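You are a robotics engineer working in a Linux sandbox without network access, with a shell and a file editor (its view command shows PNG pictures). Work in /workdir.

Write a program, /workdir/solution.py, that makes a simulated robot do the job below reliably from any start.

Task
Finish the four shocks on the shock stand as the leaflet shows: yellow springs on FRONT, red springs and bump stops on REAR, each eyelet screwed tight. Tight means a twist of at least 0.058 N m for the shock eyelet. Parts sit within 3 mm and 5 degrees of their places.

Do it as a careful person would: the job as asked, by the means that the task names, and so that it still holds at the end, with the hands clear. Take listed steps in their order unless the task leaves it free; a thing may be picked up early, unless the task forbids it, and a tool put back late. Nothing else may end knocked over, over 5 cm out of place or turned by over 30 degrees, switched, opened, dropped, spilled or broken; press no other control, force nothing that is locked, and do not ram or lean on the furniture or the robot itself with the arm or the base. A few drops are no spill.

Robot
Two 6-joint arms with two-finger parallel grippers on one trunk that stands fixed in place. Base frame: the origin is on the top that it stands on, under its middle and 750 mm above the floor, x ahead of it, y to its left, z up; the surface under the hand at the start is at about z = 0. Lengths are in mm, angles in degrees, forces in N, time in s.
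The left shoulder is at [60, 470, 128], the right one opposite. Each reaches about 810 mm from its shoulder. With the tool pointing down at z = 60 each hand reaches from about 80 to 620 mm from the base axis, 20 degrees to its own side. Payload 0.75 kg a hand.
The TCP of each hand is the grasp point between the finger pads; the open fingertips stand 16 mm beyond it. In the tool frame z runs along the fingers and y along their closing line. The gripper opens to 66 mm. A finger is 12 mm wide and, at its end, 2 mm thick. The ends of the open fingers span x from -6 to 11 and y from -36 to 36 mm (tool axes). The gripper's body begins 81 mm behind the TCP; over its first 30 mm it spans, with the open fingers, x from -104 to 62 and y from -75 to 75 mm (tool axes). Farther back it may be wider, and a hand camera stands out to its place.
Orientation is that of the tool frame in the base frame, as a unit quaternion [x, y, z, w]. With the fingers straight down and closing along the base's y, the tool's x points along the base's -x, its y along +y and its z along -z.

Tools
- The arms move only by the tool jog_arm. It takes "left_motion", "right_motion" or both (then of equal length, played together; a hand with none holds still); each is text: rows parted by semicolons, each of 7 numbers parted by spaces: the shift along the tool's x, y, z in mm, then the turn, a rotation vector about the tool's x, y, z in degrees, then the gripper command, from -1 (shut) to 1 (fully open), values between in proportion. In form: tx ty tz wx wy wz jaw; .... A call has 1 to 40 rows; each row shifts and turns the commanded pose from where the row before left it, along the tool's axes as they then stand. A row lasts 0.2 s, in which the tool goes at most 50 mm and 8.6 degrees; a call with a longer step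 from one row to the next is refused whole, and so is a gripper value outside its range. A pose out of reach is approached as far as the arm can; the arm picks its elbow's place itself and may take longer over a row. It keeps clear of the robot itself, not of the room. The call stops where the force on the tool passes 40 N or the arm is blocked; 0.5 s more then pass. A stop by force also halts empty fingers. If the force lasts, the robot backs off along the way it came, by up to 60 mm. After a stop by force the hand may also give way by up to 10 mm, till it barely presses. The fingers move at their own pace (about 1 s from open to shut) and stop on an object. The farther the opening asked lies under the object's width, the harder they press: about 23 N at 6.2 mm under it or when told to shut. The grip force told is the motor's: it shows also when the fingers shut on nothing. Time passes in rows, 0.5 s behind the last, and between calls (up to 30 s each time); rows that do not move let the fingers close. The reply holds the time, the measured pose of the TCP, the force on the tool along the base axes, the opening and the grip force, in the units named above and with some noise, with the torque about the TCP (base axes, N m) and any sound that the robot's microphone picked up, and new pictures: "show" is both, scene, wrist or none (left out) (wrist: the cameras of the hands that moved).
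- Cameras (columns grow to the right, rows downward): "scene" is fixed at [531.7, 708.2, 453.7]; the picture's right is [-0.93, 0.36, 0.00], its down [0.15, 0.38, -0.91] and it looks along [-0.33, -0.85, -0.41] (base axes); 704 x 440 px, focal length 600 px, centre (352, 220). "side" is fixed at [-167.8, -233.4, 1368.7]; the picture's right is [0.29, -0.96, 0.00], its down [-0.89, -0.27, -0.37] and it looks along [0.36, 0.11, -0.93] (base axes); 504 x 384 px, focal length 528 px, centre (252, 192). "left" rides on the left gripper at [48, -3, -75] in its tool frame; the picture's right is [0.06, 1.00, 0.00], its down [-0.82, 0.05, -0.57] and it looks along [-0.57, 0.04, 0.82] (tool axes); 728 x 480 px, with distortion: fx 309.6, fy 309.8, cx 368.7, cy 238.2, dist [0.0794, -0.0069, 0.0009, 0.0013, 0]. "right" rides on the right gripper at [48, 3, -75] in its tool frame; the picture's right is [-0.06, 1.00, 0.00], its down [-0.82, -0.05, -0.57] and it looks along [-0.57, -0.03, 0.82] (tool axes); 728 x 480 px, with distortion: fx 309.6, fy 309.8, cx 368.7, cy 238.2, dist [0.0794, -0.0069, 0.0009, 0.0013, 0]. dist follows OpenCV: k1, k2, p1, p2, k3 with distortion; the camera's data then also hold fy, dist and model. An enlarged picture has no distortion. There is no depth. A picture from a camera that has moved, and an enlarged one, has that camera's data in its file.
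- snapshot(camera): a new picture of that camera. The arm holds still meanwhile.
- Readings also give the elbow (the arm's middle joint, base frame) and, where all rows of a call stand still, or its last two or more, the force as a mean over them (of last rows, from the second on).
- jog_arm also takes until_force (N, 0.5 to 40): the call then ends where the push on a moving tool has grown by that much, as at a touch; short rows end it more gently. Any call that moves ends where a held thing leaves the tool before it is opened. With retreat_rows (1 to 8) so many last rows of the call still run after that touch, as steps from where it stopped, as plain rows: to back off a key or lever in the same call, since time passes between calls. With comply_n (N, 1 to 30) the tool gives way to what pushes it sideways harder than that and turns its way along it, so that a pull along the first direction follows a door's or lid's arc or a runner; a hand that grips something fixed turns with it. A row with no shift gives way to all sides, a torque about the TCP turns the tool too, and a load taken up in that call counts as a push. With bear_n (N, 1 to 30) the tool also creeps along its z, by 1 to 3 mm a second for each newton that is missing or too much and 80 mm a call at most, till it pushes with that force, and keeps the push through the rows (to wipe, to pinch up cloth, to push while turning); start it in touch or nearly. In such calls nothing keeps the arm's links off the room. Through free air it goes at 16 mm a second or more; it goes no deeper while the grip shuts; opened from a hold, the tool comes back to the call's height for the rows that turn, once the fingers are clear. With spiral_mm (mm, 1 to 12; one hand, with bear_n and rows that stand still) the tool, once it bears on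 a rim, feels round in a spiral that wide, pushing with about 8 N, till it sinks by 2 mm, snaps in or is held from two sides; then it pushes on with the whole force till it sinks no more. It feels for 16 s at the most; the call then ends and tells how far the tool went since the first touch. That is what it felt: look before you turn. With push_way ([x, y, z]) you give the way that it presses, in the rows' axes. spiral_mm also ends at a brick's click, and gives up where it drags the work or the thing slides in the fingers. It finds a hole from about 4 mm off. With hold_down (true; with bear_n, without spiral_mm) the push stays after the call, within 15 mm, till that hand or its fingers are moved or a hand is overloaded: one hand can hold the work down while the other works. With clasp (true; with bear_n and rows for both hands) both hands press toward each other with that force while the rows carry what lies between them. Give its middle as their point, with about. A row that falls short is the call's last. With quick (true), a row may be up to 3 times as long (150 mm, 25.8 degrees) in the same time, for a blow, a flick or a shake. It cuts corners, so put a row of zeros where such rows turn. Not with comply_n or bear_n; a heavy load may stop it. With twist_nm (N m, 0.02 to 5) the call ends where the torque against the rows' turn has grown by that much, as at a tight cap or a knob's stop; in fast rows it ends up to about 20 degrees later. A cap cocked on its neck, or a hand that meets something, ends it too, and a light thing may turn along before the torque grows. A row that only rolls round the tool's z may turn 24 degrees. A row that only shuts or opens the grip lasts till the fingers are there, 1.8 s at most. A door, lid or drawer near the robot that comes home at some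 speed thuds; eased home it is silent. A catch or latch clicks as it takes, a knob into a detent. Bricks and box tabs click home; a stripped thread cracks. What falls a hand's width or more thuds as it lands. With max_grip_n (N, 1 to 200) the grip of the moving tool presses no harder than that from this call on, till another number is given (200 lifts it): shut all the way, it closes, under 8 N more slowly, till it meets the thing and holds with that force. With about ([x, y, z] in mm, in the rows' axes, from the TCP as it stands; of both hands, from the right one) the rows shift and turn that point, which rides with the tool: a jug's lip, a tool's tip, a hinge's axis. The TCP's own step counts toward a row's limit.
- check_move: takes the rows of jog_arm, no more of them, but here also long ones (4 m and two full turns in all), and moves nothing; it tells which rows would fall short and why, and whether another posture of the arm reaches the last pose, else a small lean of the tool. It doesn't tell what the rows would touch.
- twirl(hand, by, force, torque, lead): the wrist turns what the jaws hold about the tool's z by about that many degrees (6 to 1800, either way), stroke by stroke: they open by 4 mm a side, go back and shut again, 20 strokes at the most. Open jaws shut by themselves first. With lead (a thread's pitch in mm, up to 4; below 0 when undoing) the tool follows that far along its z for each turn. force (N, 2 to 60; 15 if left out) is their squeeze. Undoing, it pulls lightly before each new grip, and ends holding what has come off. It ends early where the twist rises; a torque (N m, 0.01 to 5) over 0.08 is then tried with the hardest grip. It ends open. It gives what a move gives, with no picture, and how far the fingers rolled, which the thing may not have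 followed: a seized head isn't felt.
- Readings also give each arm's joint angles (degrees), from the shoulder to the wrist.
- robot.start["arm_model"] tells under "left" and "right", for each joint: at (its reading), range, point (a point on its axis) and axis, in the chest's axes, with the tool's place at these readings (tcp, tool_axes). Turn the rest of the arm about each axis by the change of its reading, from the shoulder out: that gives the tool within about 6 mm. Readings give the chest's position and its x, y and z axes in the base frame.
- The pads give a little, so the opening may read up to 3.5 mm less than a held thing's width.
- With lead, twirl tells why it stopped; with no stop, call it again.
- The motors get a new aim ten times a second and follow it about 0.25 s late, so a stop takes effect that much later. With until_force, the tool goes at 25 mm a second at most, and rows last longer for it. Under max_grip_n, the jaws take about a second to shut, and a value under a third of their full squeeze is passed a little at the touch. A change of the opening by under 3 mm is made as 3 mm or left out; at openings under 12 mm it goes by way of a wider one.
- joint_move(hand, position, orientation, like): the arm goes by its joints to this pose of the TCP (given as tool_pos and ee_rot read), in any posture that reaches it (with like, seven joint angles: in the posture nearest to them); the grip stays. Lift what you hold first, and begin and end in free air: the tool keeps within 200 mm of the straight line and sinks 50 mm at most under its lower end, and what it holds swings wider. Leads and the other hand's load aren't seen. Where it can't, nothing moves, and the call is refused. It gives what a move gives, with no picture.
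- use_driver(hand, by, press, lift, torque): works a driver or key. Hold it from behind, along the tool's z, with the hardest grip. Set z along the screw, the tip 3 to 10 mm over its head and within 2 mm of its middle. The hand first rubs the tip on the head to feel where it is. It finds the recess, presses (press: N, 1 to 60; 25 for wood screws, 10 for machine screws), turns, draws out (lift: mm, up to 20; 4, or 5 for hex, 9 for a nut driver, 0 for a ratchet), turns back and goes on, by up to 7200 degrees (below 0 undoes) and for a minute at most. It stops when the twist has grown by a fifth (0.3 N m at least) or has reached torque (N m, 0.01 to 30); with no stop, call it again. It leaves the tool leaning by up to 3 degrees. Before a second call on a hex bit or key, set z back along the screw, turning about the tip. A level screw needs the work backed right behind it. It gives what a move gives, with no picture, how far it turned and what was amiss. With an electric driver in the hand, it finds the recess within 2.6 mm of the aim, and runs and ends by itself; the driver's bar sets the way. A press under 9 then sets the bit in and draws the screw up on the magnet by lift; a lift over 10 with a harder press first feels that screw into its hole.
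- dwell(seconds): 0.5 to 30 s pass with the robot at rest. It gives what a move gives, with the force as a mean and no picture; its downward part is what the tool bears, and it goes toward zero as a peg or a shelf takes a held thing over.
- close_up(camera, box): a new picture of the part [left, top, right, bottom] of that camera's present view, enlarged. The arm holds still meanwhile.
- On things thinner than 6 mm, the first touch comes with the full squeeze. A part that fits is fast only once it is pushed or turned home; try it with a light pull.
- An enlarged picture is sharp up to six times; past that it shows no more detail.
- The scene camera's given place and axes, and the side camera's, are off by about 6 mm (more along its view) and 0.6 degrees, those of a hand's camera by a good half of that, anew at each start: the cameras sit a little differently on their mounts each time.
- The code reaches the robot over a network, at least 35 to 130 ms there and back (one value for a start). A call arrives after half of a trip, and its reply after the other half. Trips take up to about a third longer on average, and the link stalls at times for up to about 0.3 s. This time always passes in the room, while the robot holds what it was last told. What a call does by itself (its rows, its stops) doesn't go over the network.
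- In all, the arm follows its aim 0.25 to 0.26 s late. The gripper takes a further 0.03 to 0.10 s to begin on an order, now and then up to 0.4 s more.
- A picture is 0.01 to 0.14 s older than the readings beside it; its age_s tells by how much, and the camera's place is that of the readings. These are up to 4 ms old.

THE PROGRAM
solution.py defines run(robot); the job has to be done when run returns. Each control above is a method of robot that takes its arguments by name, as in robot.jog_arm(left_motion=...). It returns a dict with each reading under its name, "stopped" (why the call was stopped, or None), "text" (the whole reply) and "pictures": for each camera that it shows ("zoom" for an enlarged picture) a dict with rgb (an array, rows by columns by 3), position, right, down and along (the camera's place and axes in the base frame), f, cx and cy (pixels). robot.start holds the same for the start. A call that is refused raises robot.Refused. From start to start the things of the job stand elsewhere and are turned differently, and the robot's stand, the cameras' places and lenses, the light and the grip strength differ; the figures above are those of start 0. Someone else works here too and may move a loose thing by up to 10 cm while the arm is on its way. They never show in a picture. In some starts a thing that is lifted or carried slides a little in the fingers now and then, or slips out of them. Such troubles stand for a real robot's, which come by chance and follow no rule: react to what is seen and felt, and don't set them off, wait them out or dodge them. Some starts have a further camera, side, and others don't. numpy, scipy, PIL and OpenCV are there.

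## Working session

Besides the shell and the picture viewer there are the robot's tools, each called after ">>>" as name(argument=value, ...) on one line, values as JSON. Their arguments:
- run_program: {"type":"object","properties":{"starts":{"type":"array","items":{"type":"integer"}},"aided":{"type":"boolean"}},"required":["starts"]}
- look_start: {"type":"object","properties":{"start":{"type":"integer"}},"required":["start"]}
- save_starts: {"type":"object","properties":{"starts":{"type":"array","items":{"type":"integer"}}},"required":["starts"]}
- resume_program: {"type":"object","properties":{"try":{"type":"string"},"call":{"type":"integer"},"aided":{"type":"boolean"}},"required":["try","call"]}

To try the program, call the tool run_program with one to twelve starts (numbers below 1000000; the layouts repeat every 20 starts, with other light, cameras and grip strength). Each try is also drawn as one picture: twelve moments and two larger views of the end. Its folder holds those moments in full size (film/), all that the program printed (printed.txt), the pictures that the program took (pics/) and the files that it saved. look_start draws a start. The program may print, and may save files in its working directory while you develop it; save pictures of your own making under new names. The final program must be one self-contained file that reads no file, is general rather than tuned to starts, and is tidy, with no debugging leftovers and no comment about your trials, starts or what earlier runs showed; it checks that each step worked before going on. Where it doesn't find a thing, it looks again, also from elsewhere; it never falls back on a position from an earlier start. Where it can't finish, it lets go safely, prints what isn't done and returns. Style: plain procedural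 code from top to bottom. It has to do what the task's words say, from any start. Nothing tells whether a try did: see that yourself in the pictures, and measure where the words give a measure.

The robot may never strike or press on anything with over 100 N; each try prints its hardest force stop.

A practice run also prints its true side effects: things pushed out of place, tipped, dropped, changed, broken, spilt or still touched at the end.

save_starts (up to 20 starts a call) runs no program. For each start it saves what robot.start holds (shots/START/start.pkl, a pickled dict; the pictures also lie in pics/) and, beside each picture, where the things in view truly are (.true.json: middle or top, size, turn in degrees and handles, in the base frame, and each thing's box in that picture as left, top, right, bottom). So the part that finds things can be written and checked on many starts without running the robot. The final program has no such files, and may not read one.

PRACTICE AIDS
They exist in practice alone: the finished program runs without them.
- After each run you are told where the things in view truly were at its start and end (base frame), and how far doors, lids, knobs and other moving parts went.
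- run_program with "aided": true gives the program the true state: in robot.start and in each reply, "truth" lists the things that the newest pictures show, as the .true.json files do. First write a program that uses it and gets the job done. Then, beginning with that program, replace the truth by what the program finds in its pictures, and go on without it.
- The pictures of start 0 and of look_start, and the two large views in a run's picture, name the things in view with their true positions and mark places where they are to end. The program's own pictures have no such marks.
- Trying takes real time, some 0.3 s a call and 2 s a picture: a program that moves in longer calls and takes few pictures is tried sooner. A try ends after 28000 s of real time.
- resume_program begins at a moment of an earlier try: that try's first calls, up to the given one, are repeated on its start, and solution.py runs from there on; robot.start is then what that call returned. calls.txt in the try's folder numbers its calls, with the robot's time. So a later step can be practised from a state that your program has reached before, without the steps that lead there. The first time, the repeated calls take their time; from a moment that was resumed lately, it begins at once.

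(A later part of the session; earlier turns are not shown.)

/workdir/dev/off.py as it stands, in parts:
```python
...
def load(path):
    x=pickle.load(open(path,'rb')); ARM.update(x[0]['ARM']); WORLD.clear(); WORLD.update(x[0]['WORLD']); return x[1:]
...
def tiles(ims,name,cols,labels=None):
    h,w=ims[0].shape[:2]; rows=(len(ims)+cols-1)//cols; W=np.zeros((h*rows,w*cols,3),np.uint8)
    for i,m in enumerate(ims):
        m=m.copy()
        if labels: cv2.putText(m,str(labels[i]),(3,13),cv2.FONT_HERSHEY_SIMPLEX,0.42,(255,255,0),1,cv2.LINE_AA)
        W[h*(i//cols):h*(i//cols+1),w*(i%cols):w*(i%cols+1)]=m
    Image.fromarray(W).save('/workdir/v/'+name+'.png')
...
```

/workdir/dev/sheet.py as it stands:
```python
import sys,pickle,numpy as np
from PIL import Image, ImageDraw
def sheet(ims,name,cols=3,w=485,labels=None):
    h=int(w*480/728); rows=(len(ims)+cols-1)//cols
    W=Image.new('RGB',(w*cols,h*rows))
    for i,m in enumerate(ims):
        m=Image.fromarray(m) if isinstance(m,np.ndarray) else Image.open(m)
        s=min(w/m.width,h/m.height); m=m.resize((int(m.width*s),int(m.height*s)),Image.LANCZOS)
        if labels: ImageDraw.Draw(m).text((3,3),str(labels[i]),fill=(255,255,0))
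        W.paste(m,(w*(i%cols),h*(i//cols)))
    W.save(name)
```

```bash
cd /workdir && cat src/p2_grid.py src/p3_room.py
```

```text
# ---------------------------------------------------------------- pictures, and the camera's place from the mat's grid

def rays(view, pixels):
    """Directions in the camera's frame, with a depth of one."""
    matrix = np.array([[view["f"], 0, view["cx"]], [0, view.get("fy", view["f"]), view["cy"]], [0, 0, 1.0]])
    flat = cv2.undistortPoints(np.asarray(pixels, float).reshape(-1, 1, 2), matrix,
                               np.asarray(view.get("dist", np.zeros(5)), float)).reshape(-1, 2)
    return np.c_[flat, np.ones(len(flat))]


def project(view, points, camera=None):
    camera = view["camera"] if camera is None else camera
    local = (points - camera[:3, 3]) @ camera[:3, :3]
    depth = np.maximum(local[..., 2], 1e-3)
    x, y = np.clip(local[..., 0] / depth, -2, 2), np.clip(local[..., 1] / depth, -2, 2)
    if "dist" in view:
        k1, k2, p1, p2, k3 = view["dist"]
        r = x * x + y * y
        gain = 1 + r * (k1 + r * (k2 + r * k3))
        x, y = x * gain + 2 * p1 * x * y + p2 * (r + 2 * x * x), y * gain + p1 * (r + 2 * y * y) + 2 * p2 * x * y
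    return np.stack([view["f"] * x + view["cx"], view.get("fy", view["f"]) * y + view["cy"]], -1)


def in_picture(view, pixels, border=1):
    height, width = view["rgb"].shape[:2]
    return ((pixels[..., 0] > border) & (pixels[..., 0] < width - 1 - border)
            & (pixels[..., 1] > border) & (pixels[..., 1] < height - 1 - border))


def sample(image, pixels):
    flat = pixels.astype(np.float32).reshape(len(pixels), -1, 2)
    values = cv2.remap(image, flat[..., 0], flat[..., 1], cv2.INTER_LINEAR, borderMode=cv2.BORDER_REPLICATE)
    return values.reshape(pixels.shape[:-1] + image.shape[2:])


def on_level(camera, directions, height):
    directions = directions @ camera[:3, :3].T
    depth = (height - camera[2, 3]) / np.minimum(directions[:, 2], -1e-3)
    return camera[:3, 3] + directions * depth[:, None], depth


def top_view(view, image, camera, xs, ys, height=MAT_Z):
    points = np.stack(np.broadcast_arrays(xs[:, None], ys[None, :], height), -1).astype(np.float32)
    pixels = project(view, points, camera.astype(np.float32))
    return sample(image, pixels), in_picture(view, pixels)


def peak(values):
    return np.clip(0.5 * (values[0] - values[2]) / np.minimum(values[0] - 2 * values[1] + values[2], -1e-9), -1, 1)


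def grid_waves(fine, valid):
    """For patches of a top view that show the grid: their middles and the grid's two wave vectors."""
    size, bins = 56, np.arange(-36, 37) / 256
    transform = np.exp(-2j * np.pi * np.outer(bins, np.arange(size))) * np.hanning(size)
    along, across = np.meshgrid(bins, bins, indexing="ij")
    sector = (along > 0.075) & (along < 0.13) & (np.abs(across) < 0.3 * along)
    band = np.abs(np.hypot(along, across) - 0.1) < 0.04
    middles, waves = [], []
    for i in range(0, len(fine) - size, 24):
        for j in range(0, len(fine) - size, 24):
            if valid[i:i + size, j:j + size].mean() < 0.8:
                continue
            spectrum = np.abs(transform @ fine[i:i + size, j:j + size] @ transform.T)
            found = []
            for power in (spectrum, spectrum.T):
                a, b = np.unravel_index(np.argmax(power * sector), power.shape)
                if power[a, b] >= max(4 * np.median(power[band]), power[a - 1:a + 2, b - 1:b + 2].max()):
                    found.append([bins[a] + peak(power[a - 1:a + 2, b]) / 256,
                                  bins[b] + peak(power[a, b - 1:b + 2]) / 256])
            if len(found) == 2:
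                middles.append([i + 27.5, j + 27.5])
                waves.append([found[0], found[1][::-1]])
    return np.array(middles), np.array(waves)


def rough_grid_fit(view, grey, camera):
    """Finds the camera's attitude and height from the grid's look, and its place within one cell."""
    xs, ys = camera[0, 3] + np.arange(-320, 320.0), camera[1, 3] + np.arange(-320, 320.0)

    def fine_detail():
        image, valid = top_view(view, grey, camera, xs, ys)
        return np.clip(image - cv2.GaussianBlur(image, (0, 0), 3), -0.04, 0.04) * valid, valid

    for _ in range(2):
        middles, waves = grid_waves(*fine_detail())
        if len(middles) < 4:
            return None
        offsets = np.c_[middles - 320, np.full(len(middles), MAT_Z - camera[2, 3])]

        def misfit(change):
            def moved(points):
                turned = points @ rot(change[:3]).T
                return turned[:, :2] / turned[:, 2:] * points[:, 2:] * (1 + change[3])
            slopes = np.stack([moved(offsets + axis) - moved(offsets) for axis in (X, Y)], 2)
            return np.r_[(slopes - 10 * waves).ravel(), 0.02 * change]

        change = np.zeros(4)
        for scale in (0.02, 0.007):
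            change = least_squares(misfit, change, loss="cauchy", f_scale=scale).x
        good = np.abs(misfit(change)[:-4].reshape(-1, 4)).max(1) < 0.04
        if good.sum() < 3:
            return None
        directions = offsets[good] @ camera[:3, :3]
        camera = pose(rot(change[:3]) @ camera[:3, :3], camera[:3, 3] + Z * (camera[2, 3] - MAT_Z) * change[3])
    patches = on_level(camera, directions, MAT_Z)[0]
    middle = patches[np.argmin(np.linalg.norm(patches - patches.mean(0), axis=1))]
    weight = sum(np.outer(np.exp(-(xs - x) ** 2 / 400), np.exp(-(ys - y) ** 2 / 400))
                 * np.exp(-((x - middle[0]) ** 2 + (y - middle[1]) ** 2) / 2e4) for x, y, _ in patches)
    fine = fine_detail()[0] * weight
    phases = np.angle([fine.sum(1) @ np.exp(0.2j * np.pi * xs), fine.sum(0) @ np.exp(0.2j * np.pi * ys)])
    return shift(np.r_[-phases / (0.2 * np.pi), 0]) @ camera


def grid_line_points(view, grey, camera):
    """The brightest line across each side of each cell: ray, axis, strength and cell."""
    half = int(np.clip((camera[2, 3] - MAT_Z) * 1.6, 200, 330) // 10)
    corner = np.round(camera[:2, 3] / 10) * 10 - half * 10
    steps = np.arange(40 * half + 20) * 0.5 - 5
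    image, valid = top_view(view, grey, camera, corner[0] + steps, corner[1] + steps)
    found = []
    for axis, (values, seen) in enumerate(((image, valid), (image.T, valid.T))):
        values = values[:, 10:-10].reshape(len(steps), 2 * half, 20)[:, :, 3:18].mean(2)
        values = cv2.GaussianBlur(values, (1, 0), sigmaX=0.01, sigmaY=1.4)
        seen = seen[:, 10:-10].reshape(2 * half + 1, 20, 2 * half, 20).all((1, 3))
        ridge = 2 * values - np.roll(values, 2, 0) - np.roll(values, -2, 0)
        ridge, values = (a.reshape(2 * half + 1, 20, 2 * half).transpose(0, 2, 1) for a in (ridge, values))
        best = ridge[..., 2:19].argmax(2) + 2
        around = [np.take_along_axis(ridge, (best + k)[..., None], 2)[..., 0] for k in (-1, 0, 1)]
        strength = around[1]
        good = (seen & (strength > 0.004) & (strength < 0.25) & (np.ptp(values, axis=2) < 0.04 + 3 * strength)
                & (np.abs(values[..., -1] - values[..., 0]) < 0.06 + strength))
        line, cell = np.nonzero(good)
        rows = np.zeros((len(line), 7))
        rows[:, axis] = corner[axis] + line * 10 + ((best + peak(around))[good] - 10) * 0.5
        rows[:, 1 - axis] = corner[1 - axis] + cell * 10 + 5
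        rows[:, 2], rows[:, 3], rows[:, 4] = MAT_Z, axis, strength[good]
        rows[:, 5 + axis], rows[:, 6 - axis] = line, cell
        found.append(rows)
    found = np.vstack(found)
    local = apply(inverse(camera), found[:, :3])
    return local / local[:, 2:], found[:, 3].astype(int), found[:, 4], found[:, 5:].astype(int)


def fine_grid_fit(view, grey, camera, trust):
    """Moves the camera until the lines seen lie on the grid. trust is how far off it may be, in mm."""
    start = camera
    prior = np.diag(np.r_[[trust] * 3, [trust / 250] * 3] ** -2)
    for scales in ((1.5, 1, 0.7), (0.7, 0.5, 0.35), (0.35, 0.3))[trust < 2:]:
        directions, axis, strength, cell = grid_line_points(view, grey, camera)
        if len(axis) < 60:
            return None
        each = np.arange(len(axis))
        for scale in scales:
            points, depth = on_level(camera, directions, MAT_Z)
            offsets = points - camera[:3, 3]
            miss = wrap(points[each, axis], 10)
            slope = np.eye(3)[axis]
            slope[:, 2] = -offsets[each, axis] / offsets[:, 2]
            pixel = np.maximum(np.linalg.norm(slope, axis=1) * depth / view["f"], 0.4)
            hit = (1 + (miss / (scale * np.maximum(1, pixel))) ** 2) ** -2 * (pixel < 2.2)
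            hits = np.zeros((2, *cell.max(0) + 2), np.float32)
            hits[axis, cell[:, 0], cell[:, 1]] = hit
            support = np.sqrt(np.abs(cv2.blur(hits[0], (3, 3)) * cv2.blur(hits[1], (3, 3))))[cell[:, 0], cell[:, 1]]
            weight = hit * (support / (0.3 * pixel)) ** 2
            slope = np.c_[slope, np.cross(offsets, slope)]
            drift = np.r_[camera[:3, 3] - start[:3, 3], rotvec(camera[:3, :3] @ start[:3, :3].T)]
            normal = slope.T * weight @ slope + prior
            change = -np.linalg.solve(normal, slope.T * weight @ miss + prior @ drift)
            camera = pose(rot(change[3:]) @ camera[:3, :3], camera[:3, 3] + change[:3])
    good = (hit > 0.3) & (support > 0.45)
    if good.sum() < 40:
        return None
    return {"camera": camera, "points": points[good], "axis": axis[good], "strength": strength[good],
            "covariance": np.linalg.inv(normal)}


def bold_phase(fit):
    """Where the bold lines lie within their period of 50 mm, along x and y."""
    phases = []
    for axis in (0, 1):
        mine = fit["axis"] == axis
        number = np.round(fit["points"][mine, axis] / 10).astype(int) % 5
        phases.append(10.0 * np.argmax([np.median(fit["strength"][mine][number == k]) if (number == k).sum() > 3
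                                        else 0 for k in range(5)]))
    return np.array(phases)


def first_grid_fit(view, grey, expected):
    """A fit for an arm that is not yet calibrated. The bold lines tell which cell is which."""
    rough = rough_grid_fit(view, grey, expected)
    fit = None if rough is None else fine_grid_fit(view, grey, rough, 20.0)
    if fit is None or len(fit["points"]) < 200:
        return None
    moved = fit["camera"][:2, 3] - expected[:2, 3]
    bold = WORLD.setdefault("bold", bold_phase(fit) - np.round(moved / 10) * 10)
    move = np.r_[wrap(moved + bold - bold_phase(fit), 50) - moved, 0]
    return dict(fit, camera=shift(move) @ fit["camera"], points=fit["points"] + move)


def locate(view):
    """Gives a view its camera's true pose, from the grid where it shows, which also calibrates the arm."""
    hand = view["hand"]
    read, count = camera_as_read(view) @ inverse(ARM[hand]["mount"]), len(ARM[hand]["sightings"])
    expected = tool_at(hand, joints(hand, read)) @ camera_mount(hand)
    grey = np.log(view["rgb"].astype(np.float32).mean(2) + 25)
    fit = first_grid_fit(view, grey, expected) if count < 6 else fine_grid_fit(view, grey, expected, 1.0)
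    if fit is None and count >= 3:
        fit = fine_grid_fit(view, grey, expected, 2.5)
    if fit is None:
        view.update(camera=expected, mat=np.zeros((0, 3)))
    else:
        view.update(camera=fit["camera"], mat=fit["points"])
        calibrate(hand, read, fit["camera"], fit["covariance"])
    return view


def as_view(picture, hand):
    return dict(picture, cx=picture["cx"] - 0.5, cy=picture["cy"] - 0.5, hand=hand, gap=ARM[hand]["gap"])


def look(hand):
    return locate(as_view(WORLD["robot"].snapshot(camera=hand)["pictures"][hand], hand))


def tool_in(view):
    return view["camera"] @ inverse(camera_mount(view["hand"]))


def enlarge(view, centre, size):
    """An enlarged picture of a ball of space, taken while the arm still stands where it took the view."""
    u, v = project(view, np.asarray(centre, float))
    half = np.clip(0.55 * size * view["f"] / np.linalg.norm(centre - view["camera"][:3, 3]), 40, 230)
    height, width = view["rgb"].shape[:2]
    u, v = np.clip(u, 1.5 * half, width - 1.5 * half), np.clip(v, half, height - half)
    box = [int(u - 1.5 * half), int(v - half), int(u + 1.5 * half), int(v + half)]
    zoom = as_view(WORLD["robot"].close_up(camera=view["hand"], box=box)["pictures"]["zoom"], view["hand"])
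    return dict(zoom, camera=view["camera"] @ inverse(camera_as_read(view)) @ camera_as_read(zoom))


def behind_fingers(view, points):
    mount = camera_mount(view["hand"])
    eye, ends = mount[:3, 3], apply(mount @ inverse(view["camera"]), points)
    hidden = np.zeros(points.shape[:-1], bool)
    for side in (-1, 1):
        normals = np.array([[0, 0, 1], [0, -side, 0], [0, side, 0.21], [1, 0, 0.23], [-1, 0, 0.29]])
        limits = np.array([17, 1 - view["gap"] / 2, 6.5 + view["gap"] / 2, 12.5, 8.5])
        rates = (ends - eye) @ normals.T
        shares = (limits - normals @ eye) / np.where(rates == 0, 1e-9, rates)
        hidden |= np.where(rates < 0, shares, 0).max(-1) < np.where(rates >= 0, shares, 1).min(-1)
    return hidden
# ---------------------------------------------------------------- obstacles and ways round them

PAD = np.array([2.5, 0.0, 16.0])
TRAVEL_HEIGHT = 108.0


def hand_points(opening):
    """Points on the skin of the fingers and of the gripper's body, in the tool's frame."""
    points = []
    for back in (0, 3, 7, 12, 18, 25, 33, 42, 52, 63, 74, 86):
        for across in (-1, 0, 1):
            for out in (0, 2 + 0.21 * back):
                points += [[PAD[0] + across * (5.3 + 0.26 * back), side * (opening / 2 + out), PAD[2] - back]
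                           for side in (-1, 1)]
    for left, right, half, low, high in ((-38, 28, 75, -78, -125), (28, 62, 10, -75, -97), (-112, -40, 32, -90, -142)):
        xs, ys = (np.linspace(a, b, int((b - a) / 15) + 2) for a, b in ((left, right), (-half, half)))
        points += [[x, y, low] for x in xs for y in ys]
        points += [[x, y, z] for x in (left, right) for y in ys[::2] for z in ((low + high) / 2, high)]
    points += [[40 * np.cos(angle), 40 * np.sin(angle), z] for angle in np.arange(8) * np.pi / 4 for z in (-160, -215)]
    return np.array(points)


def part_points(part):
    """Points round a part, in the frame in which its pose is given."""
    shape = SHAPES[part["kind"]]
    angles = np.arange(12) * np.pi / 6
    ring = np.c_[np.cos(angles), np.sin(angles), np.zeros(12)] * shape["radius"]
    levels = np.linspace(-0.5, 0.5, int(shape["height"] / 15) + 2) * shape["height"]
    return apply(part["pose"], np.vstack([ring + Z * level for level in levels]))


def carried_points(hand):
    arm = ARM[hand]
    if arm["held"] is None:
        return hand_points(arm["opening"])
    return np.vstack([hand_points(arm["gap"]), part_points(arm["held"])])


def obstacles(leave_out=()):
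    """Upright cylinders (x, y, radius, top) round the loose things and the shocks."""
    rows = [[0.0, 0.0, 50.0, 900.0]] + [[*ARM[hand]["shoulder"][:2], 110.0, 170.0] for hand in HANDS]
    rows += WORLD["lumps"]
    for part in WORLD["parts"]:
        if not any(part is other for other in leave_out):
            points = part_points(part)
            radius = np.linalg.norm(points[:, :2] - part["pose"][:2, 3], axis=1).max()
            rows.append([*part["pose"][:2, 3], radius, points[:, 2].max()])
    for shock in WORLD["shocks"]:
        if not any(shock is other for other in leave_out):
            rows += [[*shock["foot"][:2], radius, top] for radius, top in shock_outline(shock)]
    return np.array(rows)


def beyond_box(points, box):
    """How far points lie outside a box (lower and upper corner) as seen from above; negative inside."""
    outside = np.maximum(box[0] - points[..., :2], points[..., :2] - box[1])
    return np.linalg.norm(np.maximum(outside, 0), axis=-1) + np.minimum(outside.max(-1), 0)


def apart(beside, above):
    return np.hypot(np.maximum(beside, 0), np.maximum(above, 0)) + np.minimum(np.maximum(beside, above), 0)


def clearance(points, cylinders):
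    """The distance from each point to the nearest thing that stands on the table or the board."""
    low, high = points[:, :2].min(0), points[:, :2].max(0)
    near = cylinders[beyond_box(cylinders, (low, high)) < cylinders[:, 2] + 30]
    result = np.full(len(points), 30.0)
    if len(near):
        beside = np.linalg.norm(points[:, None, :2] - near[:, :2], axis=2) - near[:, 2]
        result = np.minimum(result, apart(beside, points[:, 2:] - near[:, 3]).min(1))
    return np.minimum(result, apart(beyond_box(points, WORLD["stand"]), points[:, 2] - STAND_Z))


def headroom(points):
    """The distance from each point to the table or the board."""
    return np.minimum(points[:, 2], apart(beyond_box(points, WORLD["board"]), points[:, 2] - MAT_Z))


def outreach(points):
    """How deep points go into the space round the board where other things may stand."""
    ahead = points[:, 0] - WORLD["board"][1][0] - 15
    aside = np.maximum(points[:, 1] - WORLD["board"][1][1], WORLD["board"][0][1] - points[:, 1]) - 70
    return max(0.0, (ahead - 0.6 * points[:, 2]).max(), np.minimum(aside, 125 - points[:, 2]).max())


def column(hand, tool, height):
    """The joint angles along the vertical from a pose up to a height above it."""
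    return [angles_for(hand, leaned(hand, lifted(tool, rise)) if rise else tool)
            for rise in np.linspace(0, height, int(height / 12) + 2)]


def plan_travel(hand, goal):
    """Legs straight up, across by the joints, and straight down, which keep clear of everything."""
    start, points, cylinders = true_tool(hand), carried_points(hand), obstacles()
    lowest = [apply(tool, points)[:, 2].min() for tool in (start, goal)]
    best = None
    for level in TRAVEL_HEIGHT + np.array([8, 40, 60, 75, 90, 110, 135]):
        up, down = (column(hand, tool, max(level - low, 0)) for tool, low in zip((start, goal), lowest))
        across = np.linspace(up[-1], down[-1], int(np.abs(up[-1] - down[-1]) @ [14, 14, 10, 6, 6, 3]) + 2)
        clouds = [apply(tool_at(hand, angles), points) for angles in across]
        room = min(min(clearance(cloud, cylinders).min(), cloud[:, 2].min() - TRAVEL_HEIGHT + 20) for cloud in clouds)
        room -= max(outreach(cloud) for cloud in clouds) / 5
        if best is None or room > best[0] + 1:
            best = room, [leg for leg in (up, across, down[::-1]) if np.ptp(leg, axis=0).max() > 1e-4]
        if room >= 15:
            break
    if best[0] < 2:
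        raise Trouble("the %s hand has no free way" % hand)
    return best[1]


def travel(hand, goal, rest=1):
    if not ARM[hand]["in step"]:
        tool = true_tool(hand)
        lowest = apply(tool, carried_points(hand))[:, 2].min()
        follow(hand, [column(hand, tool, max(TRAVEL_HEIGHT + 70 - lowest, 0))])
        get_in_step(hand)
    if WORLD["working"] not in (None, hand):
        park(WORLD["working"])
    WORLD["working"] = hand
    follow(hand, plan_travel(hand, goal), rest=rest)


def park(hand):
    travel(hand, pose(downward(-SIDE[hand] * 30 * DEG), [230, SIDE[hand] * 370, 260]))
    WORLD["working"] = None


def sight_pose(hand, point, yaw, pitch, distance):
    """The pose of the tool from which its camera has a point ahead, above the fingers."""
    camera = pose(downward(yaw, pitch), [0, 0, 0]) @ camera_mount(hand)
    return pose(downward(yaw, pitch), point - apply(camera, unit(np.array([0, -0.12, 1])) * distance))


def look_at(hand, point, size, slant, earlier=(), leave_out=()):
    """An enlarged picture of a place, slanted so far from above and from another side than the earlier views."""
    now, points = joints(hand, ARM[hand]["read"]), carried_points(hand)
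    cylinders, screens = obstacles(), obstacles(leave_out)
    choices = []
    for yaw in np.arange(18) * 20 * DEG:
        for pitch in 28 * DEG - slant + np.array([0, -10, 10]) * DEG:
            for distance in (190, 230, 270, 310):
                tool = sight_pose(hand, point, yaw, pitch, distance)
                if reach_margin(hand, tool) < 3 * DEG:
                    continue
                cloud = apply(tool, points)
                if cloud[:, 2].min() < TRAVEL_HEIGHT + 10 or clearance(cloud, cylinders).min() < 20:
                    continue
                way = unit((tool @ camera_mount(hand))[:3, 3] - point)
                sight = clearance(point + np.outer(np.arange(20, 160, 7), way), screens).min()
                turns = [np.arccos(min(way @ unit(view["camera"][:3, 3] - point), 1)) for view in earlier]
                cost = (np.abs(angles_for(hand, tool) - now) @ [1, 1, 1, 0.5, 0.5, 0.5] + distance / 150
                        + 3 * abs(np.arccos(way[2]) - slant) + outreach(cloud) / 10 + 0.3 * max(0, 14 - sight)
                        + 8 * sum(max(0, 45 * DEG - turn) for turn in turns))
                choices.append((cost, tool))
                break
    if not choices:
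        raise Trouble("the %s hand cannot look at that place" % hand)
    travel(hand, min(choices, key=lambda choice: choice[0])[1], rest=3)
    return enlarge(look(hand), point, size)
```

```bash
cd /workdir && cat src/p4_shapes.py src/p5_survey.py; cat dev/t23.py dev/off.py dev/hooks.py dev/collect.py
```

```text
# ---------------------------------------------------------------- the shapes of the parts

def turned(profile, frame=np.eye(4)):
    """A solid of revolution from its outline (radius, height), which runs upward on the outside.

    Its curves are rows of point, tangent, thickness and length: the rims, and the axes of its cylinders.
    """
    profile, curves = np.array(profile, float), []
    for (radius, low), (next_radius, high) in zip(profile, np.roll(profile, -1, 0)):
        count = int(3.2 * radius) + 8
        for angle in np.arange(count) * 2 * np.pi / count if radius else ():
            outward = np.array([np.cos(angle), np.sin(angle), 0])
            curves.append([*(outward * radius + Z * low), *np.cross(Z, outward), 0, 2 * np.pi * radius / count])
        if radius == next_radius and high > low + 1:
            count = int((high - low) / 2) + 1
            curves += [[0, 0, low + (i + 0.5) * (high - low) / count, *Z, side * radius, (high - low) / count]
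                       for i in range(count) for side in (-1, 1)]
    curves = np.array(curves)
    curves[:, :3], curves[:, 3:6] = apply(frame, curves[:, :3]), curves[:, 3:6] @ frame[:3, :3].T
    corner = np.array([-1, profile[:, 1].min() - 0.5])
    outline = np.round((np.where(profile == 0, [-1, 0], profile) - corner) * 20).astype(np.int32)
    section = cv2.fillPoly(np.zeros(outline.max(0)[::-1] + 10, np.uint8), [outline], 1)
    return {"curves": curves, "solids": [(inverse(frame), cv2.erode(section, np.ones((5, 5))), corner)]}


def coil(height, turns, radius=11.0, wire=0.74, closed=1.0):
    """A coil spring with closed ends."""
    along = np.linspace(0, turns, int(turns * 18))
    ends = np.array([wire, wire + 2 * wire * closed])
    heights = np.interp(along, [0, closed, turns - closed, turns], np.r_[ends, height - ends[::-1]]) - height / 2
    points = np.c_[radius * np.cos(2 * np.pi * along), radius * np.sin(2 * np.pi * along), heights]
    sides = wire * (-1) ** np.arange(len(along))
    return {"curves": np.c_[points, unit(np.gradient(points, axis=0)), sides, np.full(len(along), 2.0)], "solids": []}


def joined(*pieces):
    return {"curves": np.vstack([piece["curves"] for piece in pieces]),
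            "solids": [solid for piece in pieces for solid in piece["solids"]]}


def shock_shape(body, tip):
    """A bare shock whose body and shaft reach so high above the stand."""
    return turned([(0, 0), (12, 0), (12, 10.9), (9.45, 11.9), (9.45, body - 1.8), (7.8, body), (6.5, body),
                   (6.5, body + 4.8), (5.5, body + 6), (2, body + 6), (2, tip - 0.9), (1.1, tip), (0, tip)])


SHAPES = {
    "collar": dict(turned([(10.35, -4.5), (13.2, -4.5), (13.5, -4.2), (13.5, 4.2), (13.2, 4.5), (10.35, 4.5),
                           (9.8, 3.85), (9.8, -3.85)]), radius=13.5, height=9.0),
    "bump stop": dict(turned([(3.15, -6), (5.7, -6), (6.5, -5.2), (6.5, 5.2), (5.7, 6), (3.15, 6), (2.25, 5.1),
                              (2.25, -5.1)]), radius=6.5, height=12.0),
    "short spring": dict(coil(62, 9), radius=12.0, height=62.0),
    "long spring": dict(coil(76, 11), radius=12.0, height=76.0),
    "cup": dict(turned([(3.5, -6.1), (8.9, -6.1), (9.9, -5.2), (9.9, -2.6), (13, -2.6), (13, 6.1), (2.25, 6.1),
                        (2.25, -4.95)]), radius=13.0, height=12.2),
    "eyelet": dict(joined(turned([(3.1, -14.2), (5.5, -14.2), (5.5, -0.75), (3, 2.5), (0, 2.5), (0, -12)]),
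                          turned([(1.5, -3.5), (4.35, -3.5), (7.5, -3.5), (7.5, 3.5), (4.35, 3.5), (1.5, 3.5)],
                                 pose(rot(X * np.pi / 2), Z * 6.7))), radius=7.5, height=28.4),
    "FRONT": dict(shock_shape(52, 99.3), body=52.0, tip=99.3),
    "REAR": dict(shock_shape(62, 113.3), body=62.0, tip=113.3)}


def shock_outline(shock):
    return [(14, 100), (4, 148)]


# ---------------------------------------------------------------- fitting a shape to the edges in pictures

def edge_field(view):
    """Thin ridges along the picture's edges, as vectors of twice their direction and a length of up to one."""
    if "edges" not in view:
        image = cv2.GaussianBlur(np.log(view["rgb"].astype(np.float32) + 20), (0, 0), 1.0)
        across, down = (cv2.Sobel(image, -1, *order, scale=0.125) for order in ((1, 0), (0, 1)))
        field = np.dstack([(across ** 2 - down ** 2).mean(2), 2 * (across * down).mean(2)])
        strength = np.linalg.norm(field, axis=2) + 1e-9
        ridges = cv2.morphologyEx(np.sqrt(strength), cv2.MORPH_TOPHAT, np.ones((7, 7))) ** 2
        floor = 0.005 ** 2 + 12 * cv2.blur(np.minimum(ridges, 4 * np.median(ridges)), (25, 25))
        view["edges"] = field * (ridges / strength / (cv2.dilate(ridges, np.ones((3, 3))) + floor))[..., None]
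    return view["edges"]


def visible_edges(shape, frame, view, screens=()):
    """Points on a shape's edges that a view shows, the directions across them, and the lengths they stand for."""
    curves, eye = shape["curves"], view["camera"][:3, 3]
    points, tangents, thickness = apply(frame, curves[:, :3]), curves[:, 3:6] @ frame[:3, :3].T, curves[:, 6:7]
    across = np.cross(tangents, eye - points)
    lean = np.clip(thickness / (np.linalg.norm(across, axis=1, keepdims=True) + 1e-6), -1, 1)
    points = points + thickness * (np.sqrt(1 - lean ** 2) * unit(across) + lean * np.cross(unit(across), tangents))
    toward = unit(eye - points)
    across = np.cross(tangents, toward)
    seen = in_picture(view, project(view, points), 4) & ~behind_fingers(view, points) & (np.abs(lean[:, 0]) < 1)
    for other, place in [(shape, frame), *screens]:
        for local, section, corner in other["solids"]:
            local = local @ inverse(place)
            start, way = apply(local, points[seen]), toward[seen] @ local[:3, :3].T
            steps = np.r_[0.4, 0.8, 1.4, np.arange(2.2, 12, 1.2), np.arange(12, 90, 3)]
            x, y, z = (start[:, i:i + 1] + way[:, i:i + 1] * steps for i in range(3))
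            columns = np.clip((np.hypot(x, y) - corner[0]) * 20, 0, section.shape[1] - 1).astype(int)
            rows = np.clip((z - corner[1]) * 20, 0, len(section) - 1).astype(int)
            seen[seen] = ~section[rows, columns].any(1)
    return points[seen], unit(across[seen]), (curves[:, 7] * np.linalg.norm(across, axis=1))[seen]


def edge_match(view, field, points, across, moves):
    """How well the field agrees with each edge point for each move, given as multiples of some directions."""
    amounts, directions = moves
    pixels = project(view, points)
    normals = unit(project(view, points + across) - pixels)
    slopes = np.stack([project(view, points + direction) - pixels for direction in directions], 1)
    values = sample(field, pixels[:, None].astype(np.float32) + amounts.astype(np.float32) @ slopes.astype(np.float32))
    return (values[..., 0] * (normals[:, :1] ** 2 - normals[:, 1:] ** 2)
            + values[..., 1] * 2 * normals[:, :1] * normals[:, 1:])


def fit_shape(shape, frame, views, spread, reach=1.2, screens=()):
    """Draws a pose onto the edges within reach. spread is how far it may be off along and about its own axes.

    Returns the pose, the length of edge that it explains less that which is missing, and the share that is there.
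    """
    start, prior = frame, np.diag(np.asarray(spread, float) ** -2)
    for width in np.geomspace(reach, 0.16, int(4 * np.log(reach / 0.16)) + 4):
        normal, pull, found, total = prior.copy(), np.zeros(6), 0.0, 1e-6
        offsets = np.linspace(-2.5, 2.5, 2 * int(width * 20) + 11) * width
        for view in views:
            points, across, lengths = visible_edges(shape, frame, view, screens)
            if len(points) == 0:
                continue
            match = edge_match(view, edge_field(view), points, across, (offsets[:, None], [across]))
            match = np.maximum(match, 0) ** 2 * np.exp(-0.5 * (offsets / width) ** 2)
            weight = lengths * match.max(1)
            miss = match @ offsets / (match.sum(1) + 1e-6)
            slope = np.c_[across @ frame[:3, :3], np.cross(points - frame[:3, 3], across) @ frame[:3, :3]]
            normal += slope.T * weight @ slope / (2 * width + 0.7) ** 2
            pull += slope.T * weight @ miss / (2 * width + 0.7) ** 2
            found, total = found + weight.sum(), total + lengths.sum()
        drift = inverse(start) @ frame
        change = np.linalg.solve(normal, 1.4 * pull - prior @ np.r_[drift[:3, 3], rotvec(drift[:3, :3])])
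        frame = frame @ pose(rot(change[3:]), change[:3])
    return frame, found - 0.2 * total, found / total


def attitudes(kind):
    """The ways in which a part may stand, lean or lie."""
    def tipped(tilts, count, spins):
        return [rot(Z * turn) @ rot(X * tilt * DEG) @ rot(Z * spin * DEG) for tilt in tilts for spin in spins
                for turn in np.linspace(0, 2 * np.pi, int(count * np.sin(tilt * DEG)) + 1, endpoint=False)]
    if kind == "eyelet":
        return tipped([0], 1, range(0, 180, 15)) + tipped([97], 24, [0]) + tipped([80], 24, [90])
    if "spring" in kind:
        return tipped([0], 1, range(0, 360, 30)) + tipped([90], 40, range(0, 360, 120))
    return tipped(range(0, 181 if kind == "cup" else 91, 15), 24, [0])


def lowest_point(shape, rotation):
    return ((shape["curves"][:, :3] @ rotation[2]) - np.abs(shape["curves"][:, 6]) * (not shape["solids"])).min()


def find_pose(kind, views, place, levels, reach=9.0):
    """The best fit of a part that rests on one of the levels near a place."""
    shape, steps = SHAPES[kind], np.arange(-reach, reach + 0.1, 1.2)
    moves = np.stack(np.meshgrid(steps, steps), -1).reshape(-1, 2)
    fields = [cv2.GaussianBlur(edge_field(view), (0, 0),
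                               0.7 * view["f"] / np.linalg.norm(view["camera"][:3, 3] - place))
              for view in views]
    guesses = []
    for rotation in attitudes(kind):
        for level in levels:
            frame, scores = pose(rotation, [*place[:2], level - lowest_point(shape, rotation)]), np.zeros(len(moves))
            for view, field in zip(views, fields):
                points, across, lengths = visible_edges(shape, frame, view)
                if len(points):
                    scores += lengths @ edge_match(view, field, points, across, (moves, [X, Y])) / lengths.sum() ** 0.6
            guesses.append((scores.max(), shift([*moves[scores.argmax()], 0]) @ frame))
    guesses.sort(key=lambda guess: -guess[0])
    fits = [fit_shape(shape, frame, views, [5, 5, 5, 0.5, 0.5, 0.5]) for _, frame in guesses[:6]]
    return max(fits, key=lambda fit: fit[1])
# ---------------------------------------------------------------- finding things

# Where each camera looks to get an overview: x, y to the hand's own side, yaw and pitch in degrees, distance.
OVERVIEW = ((280, 40, 0, 15, 290), (400, 40, -180, 30, 290), (400, 160, -180, 30, 290), (280, 280, -90, 0, 340),
            (440, 280, -90, 30, 290), (480, 280, 60, 30, 340), (360, 280, 120, 30, 290), (320, 320, 30, 30, 290),
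            (280, 240, 0, 0, 340))
CELL = 1.5
CELLS = np.stack(np.meshgrid(np.arange(90, 630, CELL), np.arange(-540, 540, CELL), indexing="ij"), -1)


def mosaic(views, heights):
    """The table from above at the given heights, as the logarithm of its colour over that of the mat."""
    points = np.dstack([CELLS, np.broadcast_to(heights, CELLS.shape[:2])]).astype(np.float32)
    mat, layers = np.vstack([view["mat"][::5] for view in views]), []
    for view in views:
        image = np.log(view["rgb"].astype(np.float32) + 12)
        pixels, way = project(view, points), view["camera"][:3, 3] - points
        seen = in_picture(view, pixels) & (unit(way)[..., 2] > 0.55)
        seen[seen] = ~behind_fingers(view, points[seen])
        reference = project(view, mat)[in_picture(view, project(view, mat)) & ~behind_fingers(view, mat)]
        if len(reference):
            layers.append(np.where(seen[..., None], sample(image - np.median(sample(image, reference), 0), pixels), np.nan))
    layers = np.sort(layers, 0)
    count = np.isfinite(layers[..., :1]).sum(0, keepdims=True)
    middle = np.take_along_axis(layers, (count - 1) // 2, 0) + np.take_along_axis(layers, count // 2, 0)
    return np.nan_to_num(middle[0] / 2, nan=-1.0).astype(np.float32)


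def smooth(image, width):
    return cv2.GaussianBlur(image.astype(np.float32), (0, 0), width / CELL)


def find_board(views):
    """The corners of the board, a little outside its light blue mat."""
    image = mosaic(views, MAT_Z)
    blue = (np.abs(image[..., 0] - image[..., 2]) < 0.14) & (image.mean(2) > -0.5)
    _, labels, stats, _ = cv2.connectedComponentsWithStats(cv2.morphologyEx(np.uint8(blue), cv2.MORPH_OPEN, np.ones((5, 5))))
    if len(stats) < 2 or stats[1:, 4].max() * CELL ** 2 < 5e4:
        raise Trouble("the board is not to be seen")
    mat = labels == 1 + stats[1:, 4].argmax()
    rows, columns = (np.nonzero(counts > 0.4 * counts.max())[0] for counts in (mat.sum(1), mat.sum(0)))
    return CELLS[rows[0], columns[0]] - 3.5, CELLS[rows[-1], columns[-1]] + 3.5


def oddity(image):
    """How a mosaic differs from its surroundings, taken along the nearest edge of the board."""
    usual = [np.median([np.roll(image, cells, axis) for cells in range(-32, 33, 4)], 0) for axis in (0, 1)]
    outside = np.maximum(WORLD["board"][0] - CELLS, CELLS - WORLD["board"][1])
    return image - np.where(outside[..., :1] < outside[..., 1:], *usual)


def likeness(low, high):
    """For each kind of part, a map of how much the mosaics at two heights look like it."""
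    def near(values, middle, width):
        return np.exp(-0.5 * ((values - middle) / width) ** 2)

    def tint(image):
        return image[..., 0] - image[..., 1], image[..., 1] - image[..., 2]

    def warm(image, odd, hue, width, floor):
        red, yellow = tint(smooth(image, 1.5))
        return np.clip(np.minimum(red + yellow - floor, 2 * sum(tint(odd))), 0, 0.6) * near(np.arctan2(yellow, red), hue * DEG, width * DEG)

    def white(image, odd):
        red, yellow = tint(smooth(image, 1.5))
        return np.clip(odd.mean(2), 0, 0.3) * near(red, 0.11, 0.06) * near(yellow, 0.05, 0.06) * (image.mean(2) > -0.1)

    odd_low, odd_high = oddity(low), oddity(high)
    red, yellow = tint(smooth(low, 1.5))
    dark = np.clip(np.abs(odd_low).max(2) * 1.5, 0, 0.5) * near(red, 0.08, 0.06) * near(yellow, 0.02, 0.08)
    return {"collar": smooth(warm(low, odd_low, 54, 6, 0.45), 7) * 3,
            "bump stop": smooth(np.clip(-red, 0, 0.4), 4) * 3,
            "short spring": smooth(warm(low, odd_low, 70, 6, 0.3) + warm(high, odd_high, 70, 6, 0.2), 6) * 2,
            "long spring": smooth(warm(low, odd_low, 10, 14, 0.3) + warm(high, odd_high, 10, 14, 0.2), 6) * 2,
            "cup": smooth(dark * np.clip(-4 * low.mean(2) - 0.8, 0, 1), 6) * 3,
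            "eyelet": smooth(np.maximum(white(low, odd_low), white(high, odd_high)), 4) * 6}


def spots(values, size, count):
    """The strongest spots of a map, with their middles."""
    values, found = values.copy(), []
    for _ in range(count):
        top = np.unravel_index(values.argmax(), values.shape)
        distance = np.linalg.norm(CELLS - CELLS[top], axis=2)
        weight = np.maximum(values - 0.6 * values[top], 0) * (distance < size) + 1e-12
        found.append((values[top], np.tensordot(weight, CELLS) / weight.sum()))
        values[distance < size + 4] = 0
    return found
from off import *
cv2.setNumThreads(1)
NEED={'collar':4,'bump stop':2,'short spring':2,'long spring':2,'cup':4,'eyelet':4}; S={k:[] for k in NEED}
for n in range(20,40):
    b,M,T,c=pickle.load(open('/workdir/v/m%d.pkl'%n,'rb')); WORLD['board']=b
    T=[t for t in T]
    for d in (-276,276):
        for x in (0,):
            if not any(t[0]=='eyelet' and np.linalg.norm(t[1][:2]-c-[x,d])<30 for t in T): T.append(('eyelet',np.r_[c+[x,d],30],0))
    L=likeness(M[0],M[1]); far=np.maximum(beyond_box(CELLS,b)-45,0); free=(beyond_box(CELLS,(c-[42,126],c+[42,126]))>0)/(1+(far/25)**2)**.7
    for k in NEED:
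        tr=[t[1][:2] for t in T if t[0]==k]; sp=spots(L[k]*free,SHAPES[k]['radius']+SHAPES[k]['height']/4+5,NEED[k]+4)
        d=[min(np.linalg.norm(p-t) for t in tr) for s,p in sp]; good=[(s,e) for (s,p),e in zip(sp,d) if e<12]; bad=[(s,p-c) for (s,p),e in zip(sp,d) if e>=12]
        lo=min(g[0] for g in good) if len(good)>=len(tr) else 0; S[k].append((lo,bad[0][0],max(g[1] for g in good)))
        if lo<1.5*bad[0][0] or S[k][-1][2]>6: print(n,k,np.array(good).T.round(2).tolist(),'false',[(round(float(s),2),p.round().tolist()) for s,p in bad[:2]])
for k in S: a=np.array(S[k]); print(k,'lowest true %.2f median %.2f, highest false %.2f, worst err %.1f'%(a[:,0].min(),np.median(a[:,0]),a[:,1].max(),a[:,2].max()))
import sys,pickle,glob,json,time; sys.path.insert(0,'/workdir/dev')
from sol import *
import sol
from sheet import sheet
from PIL import Image
np.set_printoptions(precision=2, suppress=True, linewidth=170, sign=' ', floatmode='fixed')
def load(path):
    x=pickle.load(open(path,'rb')); ARM.update(x[0]['ARM']); WORLD.clear(); WORLD.update(x[0]['WORLD']); return x[1:]
def gamma(rgb,g=0.6): return (255*(rgb/255.)**g).astype(np.uint8)
RUNS={n:glob.glob('/workdir/runs/02[34]_start%d'%n)[0] for n in range(20,40)}
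def close(n): return pickle.load(open(RUNS[n]+'/close.pkl','rb'))
def crop(v,P,size,out=440):
    u,w=project(v,np.asarray(P,float)); half=0.5*size*v['f']/np.linalg.norm(P-v['camera'][:3,3]); s=out/(2*half)
    M=np.array([[s,0,-s*(u-half)],[0,s,-s*(w-half)]]); return cv2.warpAffine(v['rgb'],M,(out,out),flags=cv2.INTER_CUBIC),M
def tiles(ims,name,cols,labels=None):
    h,w=ims[0].shape[:2]; rows=(len(ims)+cols-1)//cols; W=np.zeros((h*rows,w*cols,3),np.uint8)
    for i,m in enumerate(ims):
        m=m.copy()
        if labels: cv2.putText(m,str(labels[i]),(3,13),cv2.FONT_HERSHEY_SIMPLEX,0.42,(255,255,0),1,cv2.LINE_AA)
        W[h*(i//cols):h*(i//cols+1),w*(i%cols):w*(i%cols+1)]=m
    Image.fromarray(W).save('/workdir/v/'+name+'.png')
def overlay(v,shape,frame,size,out=300,g=0.7,centre=None,screens=(),dots=True):
    im,M=crop(v,frame[:3,3] if centre is None else centre,size,out); im=gamma(im,g).copy()
    p,_,_=visible_edges(shape,frame,v,screens)
    for u in project(v,p)@M[:,:2].T+M[:,2]:
        cv2.circle(im,(int(u[0]*16),int(u[1]*16)),14,(255,0,255),-1,cv2.LINE_AA,4)
    return im
def levels_at(P):
    d=beyond_box(np.asarray(P),WORLD['board']); return [l for l,ok in ((0,d>-8),(16,d<8)) if ok]
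def tilt(f): return np.arccos(np.clip(f[2,2],-1,1))/DEG
import pickle as _pk, time as _tm, os
np.set_printoptions(precision=2, suppress=True, linewidth=170, sign=' ', floatmode='fixed')
def dump(name,obj): _pk.dump(obj,open(name,'wb'))
def state(): return {'ARM':ARM,'WORLD':{k:v for k,v in WORLD.items() if k!='robot'}}
def start_no(): return int(os.getcwd().split('start')[-1].split('_')[0])
def restore(robot,path):
    x=_pk.load(open('/workdir/runs/'+path,'rb')); ARM.update(x[0]['ARM']); WORLD.update(x[0]['WORLD']); WORLD['robot']=robot; return x[1:]
def brief(r): return ' | '.join(l for l in r['text'].split('\n') if not l.startswith(('left','chest','right','clock')))
def run(robot):
    set_up_arms(robot); TR={}
    class Spy:
        Refused=robot.Refused
        def __getattr__(s,n):
            def f(**k):
                r=getattr(robot,n)(**k)
                if n=='snapshot':
                    t=r['truth']; t=t['things'] if isinstance(t,dict) and 'things' in t else t
                    for x in t: TR[(x['name'],tuple(np.round(np.array(x['centre'])/1)))]=x
                return r
            return f
    WORLD.update(robot=Spy(),lumps=[],parts=[],shocks=[],working=None); V=[]; t0=_tm.time()
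    home=lambda h: follow(h,[np.linspace(joints(h,ARM[h]['read']),angles_for(h,pose(downward(-SIDE[h]*30*DEG),[230,SIDE[h]*370,260])),6)[1:]])
    for h in HANDS: get_in_step(h); home(h)
    for h in HANDS: V+=survey(h); home(h)
    off=np.r_[wrap(WORLD['bold']-[0,25],50),0]; t1=_tm.time()
    n=start_no()%20; c=-75 if n in (0,2,5,7,12,19) else -25 if n==6 else 25
    C=np.array([350,c])+off[:2]
    WORLD.update(board=(C-[142,313],C+[142,313]),stand=(C-[38,115],C+[38,115]),shocks=[{'foot':np.r_[C+[0,d],32]} for d in (-84,-28,28,84)])
    names={'preload collar':'collar','spring cup':'cup','shock eyelet':'eyelet'}; T=list(TR.values())
    WORLD['parts']=[{'kind':names.get(t['name'],t['name']),'pose':shift(np.array(t['centre'])+off),'truth':t} for t in T]
    dump('survey.pkl',(state(),V,off)); Z_=[]; seen={}
    for h in HANDS:
        for p in sorted(WORLD['parts'],key=lambda p:p['pose'][1,3]):
            P=p['pose'][:3,3]
            if (P[1]>0)!=(h=='left'): continue
            odd=p['truth']['tilt'] not in (0,180) or p['kind']=='cup'
            if not odd and seen.get(p['kind'],0)>=1: continue
            seen[p['kind']]=seen.get(p['kind'],0)+(not odd); vs=[]
            for slant in (12,35):
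                try: vs.append(look_at(h,P,50+SHAPES[p['kind']]['height']*.7,slant*DEG,vs,[p]))
                except Trouble as e: print(p['kind'],P,e)
            Z_.append((p,vs))
        sh=WORLD['shocks'][3 if h=='left' else 0]; vs=[]
        for slant in (35,35):
            vs.append(look_at(h,sh['foot']+Z*55,150,slant*DEG,vs,[sh]))
        Z_.append(({'kind':'shock','pose':shift(sh['foot'])},vs))
    dump('close.pkl',Z_); print(len(T),off,[len(v['mat']) for v in V],'t %.0f %.0f'%(t1-t0,_tm.time()-t1),len(Z_))
```

View /workdir/start0/pics/000_scene.png

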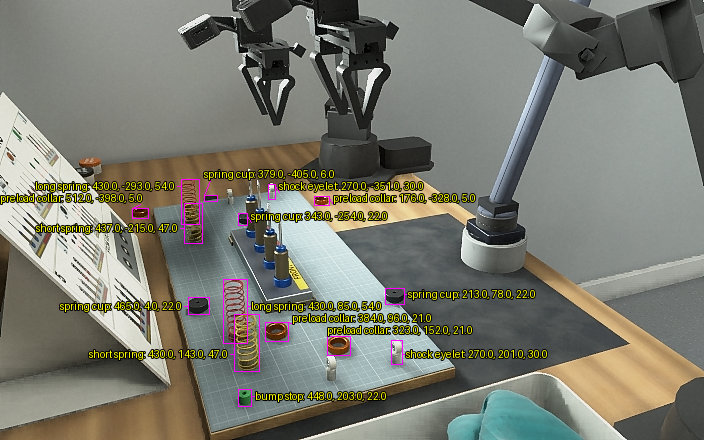

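```bash
cd /workdir && cat > dev/t24.py <<'E'
from off import *
cv2.setNumThreads(1)
ims=[]
for n in (25,38):
    b,M,T,c=pickle.load(open('/workdir/v/m%d.pkl'%n,'rb'))
    im=np.clip(np.exp(M[0])*150,0,255).astype(np.uint8); ims.append(cv2.resize(im[::-1,::-1],None,fx=1.8,fy=1.8))
tiles(ims,'a',1)
E
python3 dev/t24.py; ls dev v | head -100; grep -l "m%d.pkl" dev/*.py
```

```text
dev:
__pycache__
base.py
cal
collect.py
e1.py
e2.py
e3.py
e4.py
grid.py
hooks.py
kin.py
meas.py
off.py
sheet.py
sol.py
t1.py
t10.py
t11.py
t12.py
t13.py
t14.py
t15.py
t16.py
t17.py
t18.py
t19.py
t2.py
t20.py
t21.py
t22.py
t23.py
t24.py
t3.py
t4.py
t5.py
t6.py
t7.py
t8.py
t9.py
vs.py

v:
a.png
a20.pkl
a21.pkl
a22.pkl
a23.pkl
a24.pkl
a25.pkl
a26.pkl
a27.pkl
a28.pkl
a29.pkl
a30.pkl
a31.pkl
a32.pkl
a33.pkl
a34.pkl
a35.pkl
a36.pkl
a37.pkl
a38.pkl
a39.pkl
b.png
fits.pkl
m20.pkl
m21.pkl
m22.pkl
m23.pkl
m24.pkl
m25.pkl
m26.pkl
m27.pkl
m28.pkl
m29.pkl
m30.pkl
m31.pkl
m32.pkl
m33.pkl
m34.pkl
m35.pkl
m36.pkl
m37.pkl
m38.pkl
m39.pkl
o1.txt
o2.txt
scenes0.png
scenes12.png
scenes18.png
scenes6.png
sides.png
dev/t20.py
dev/t22.py
dev/t23.py
dev/t24.py
```

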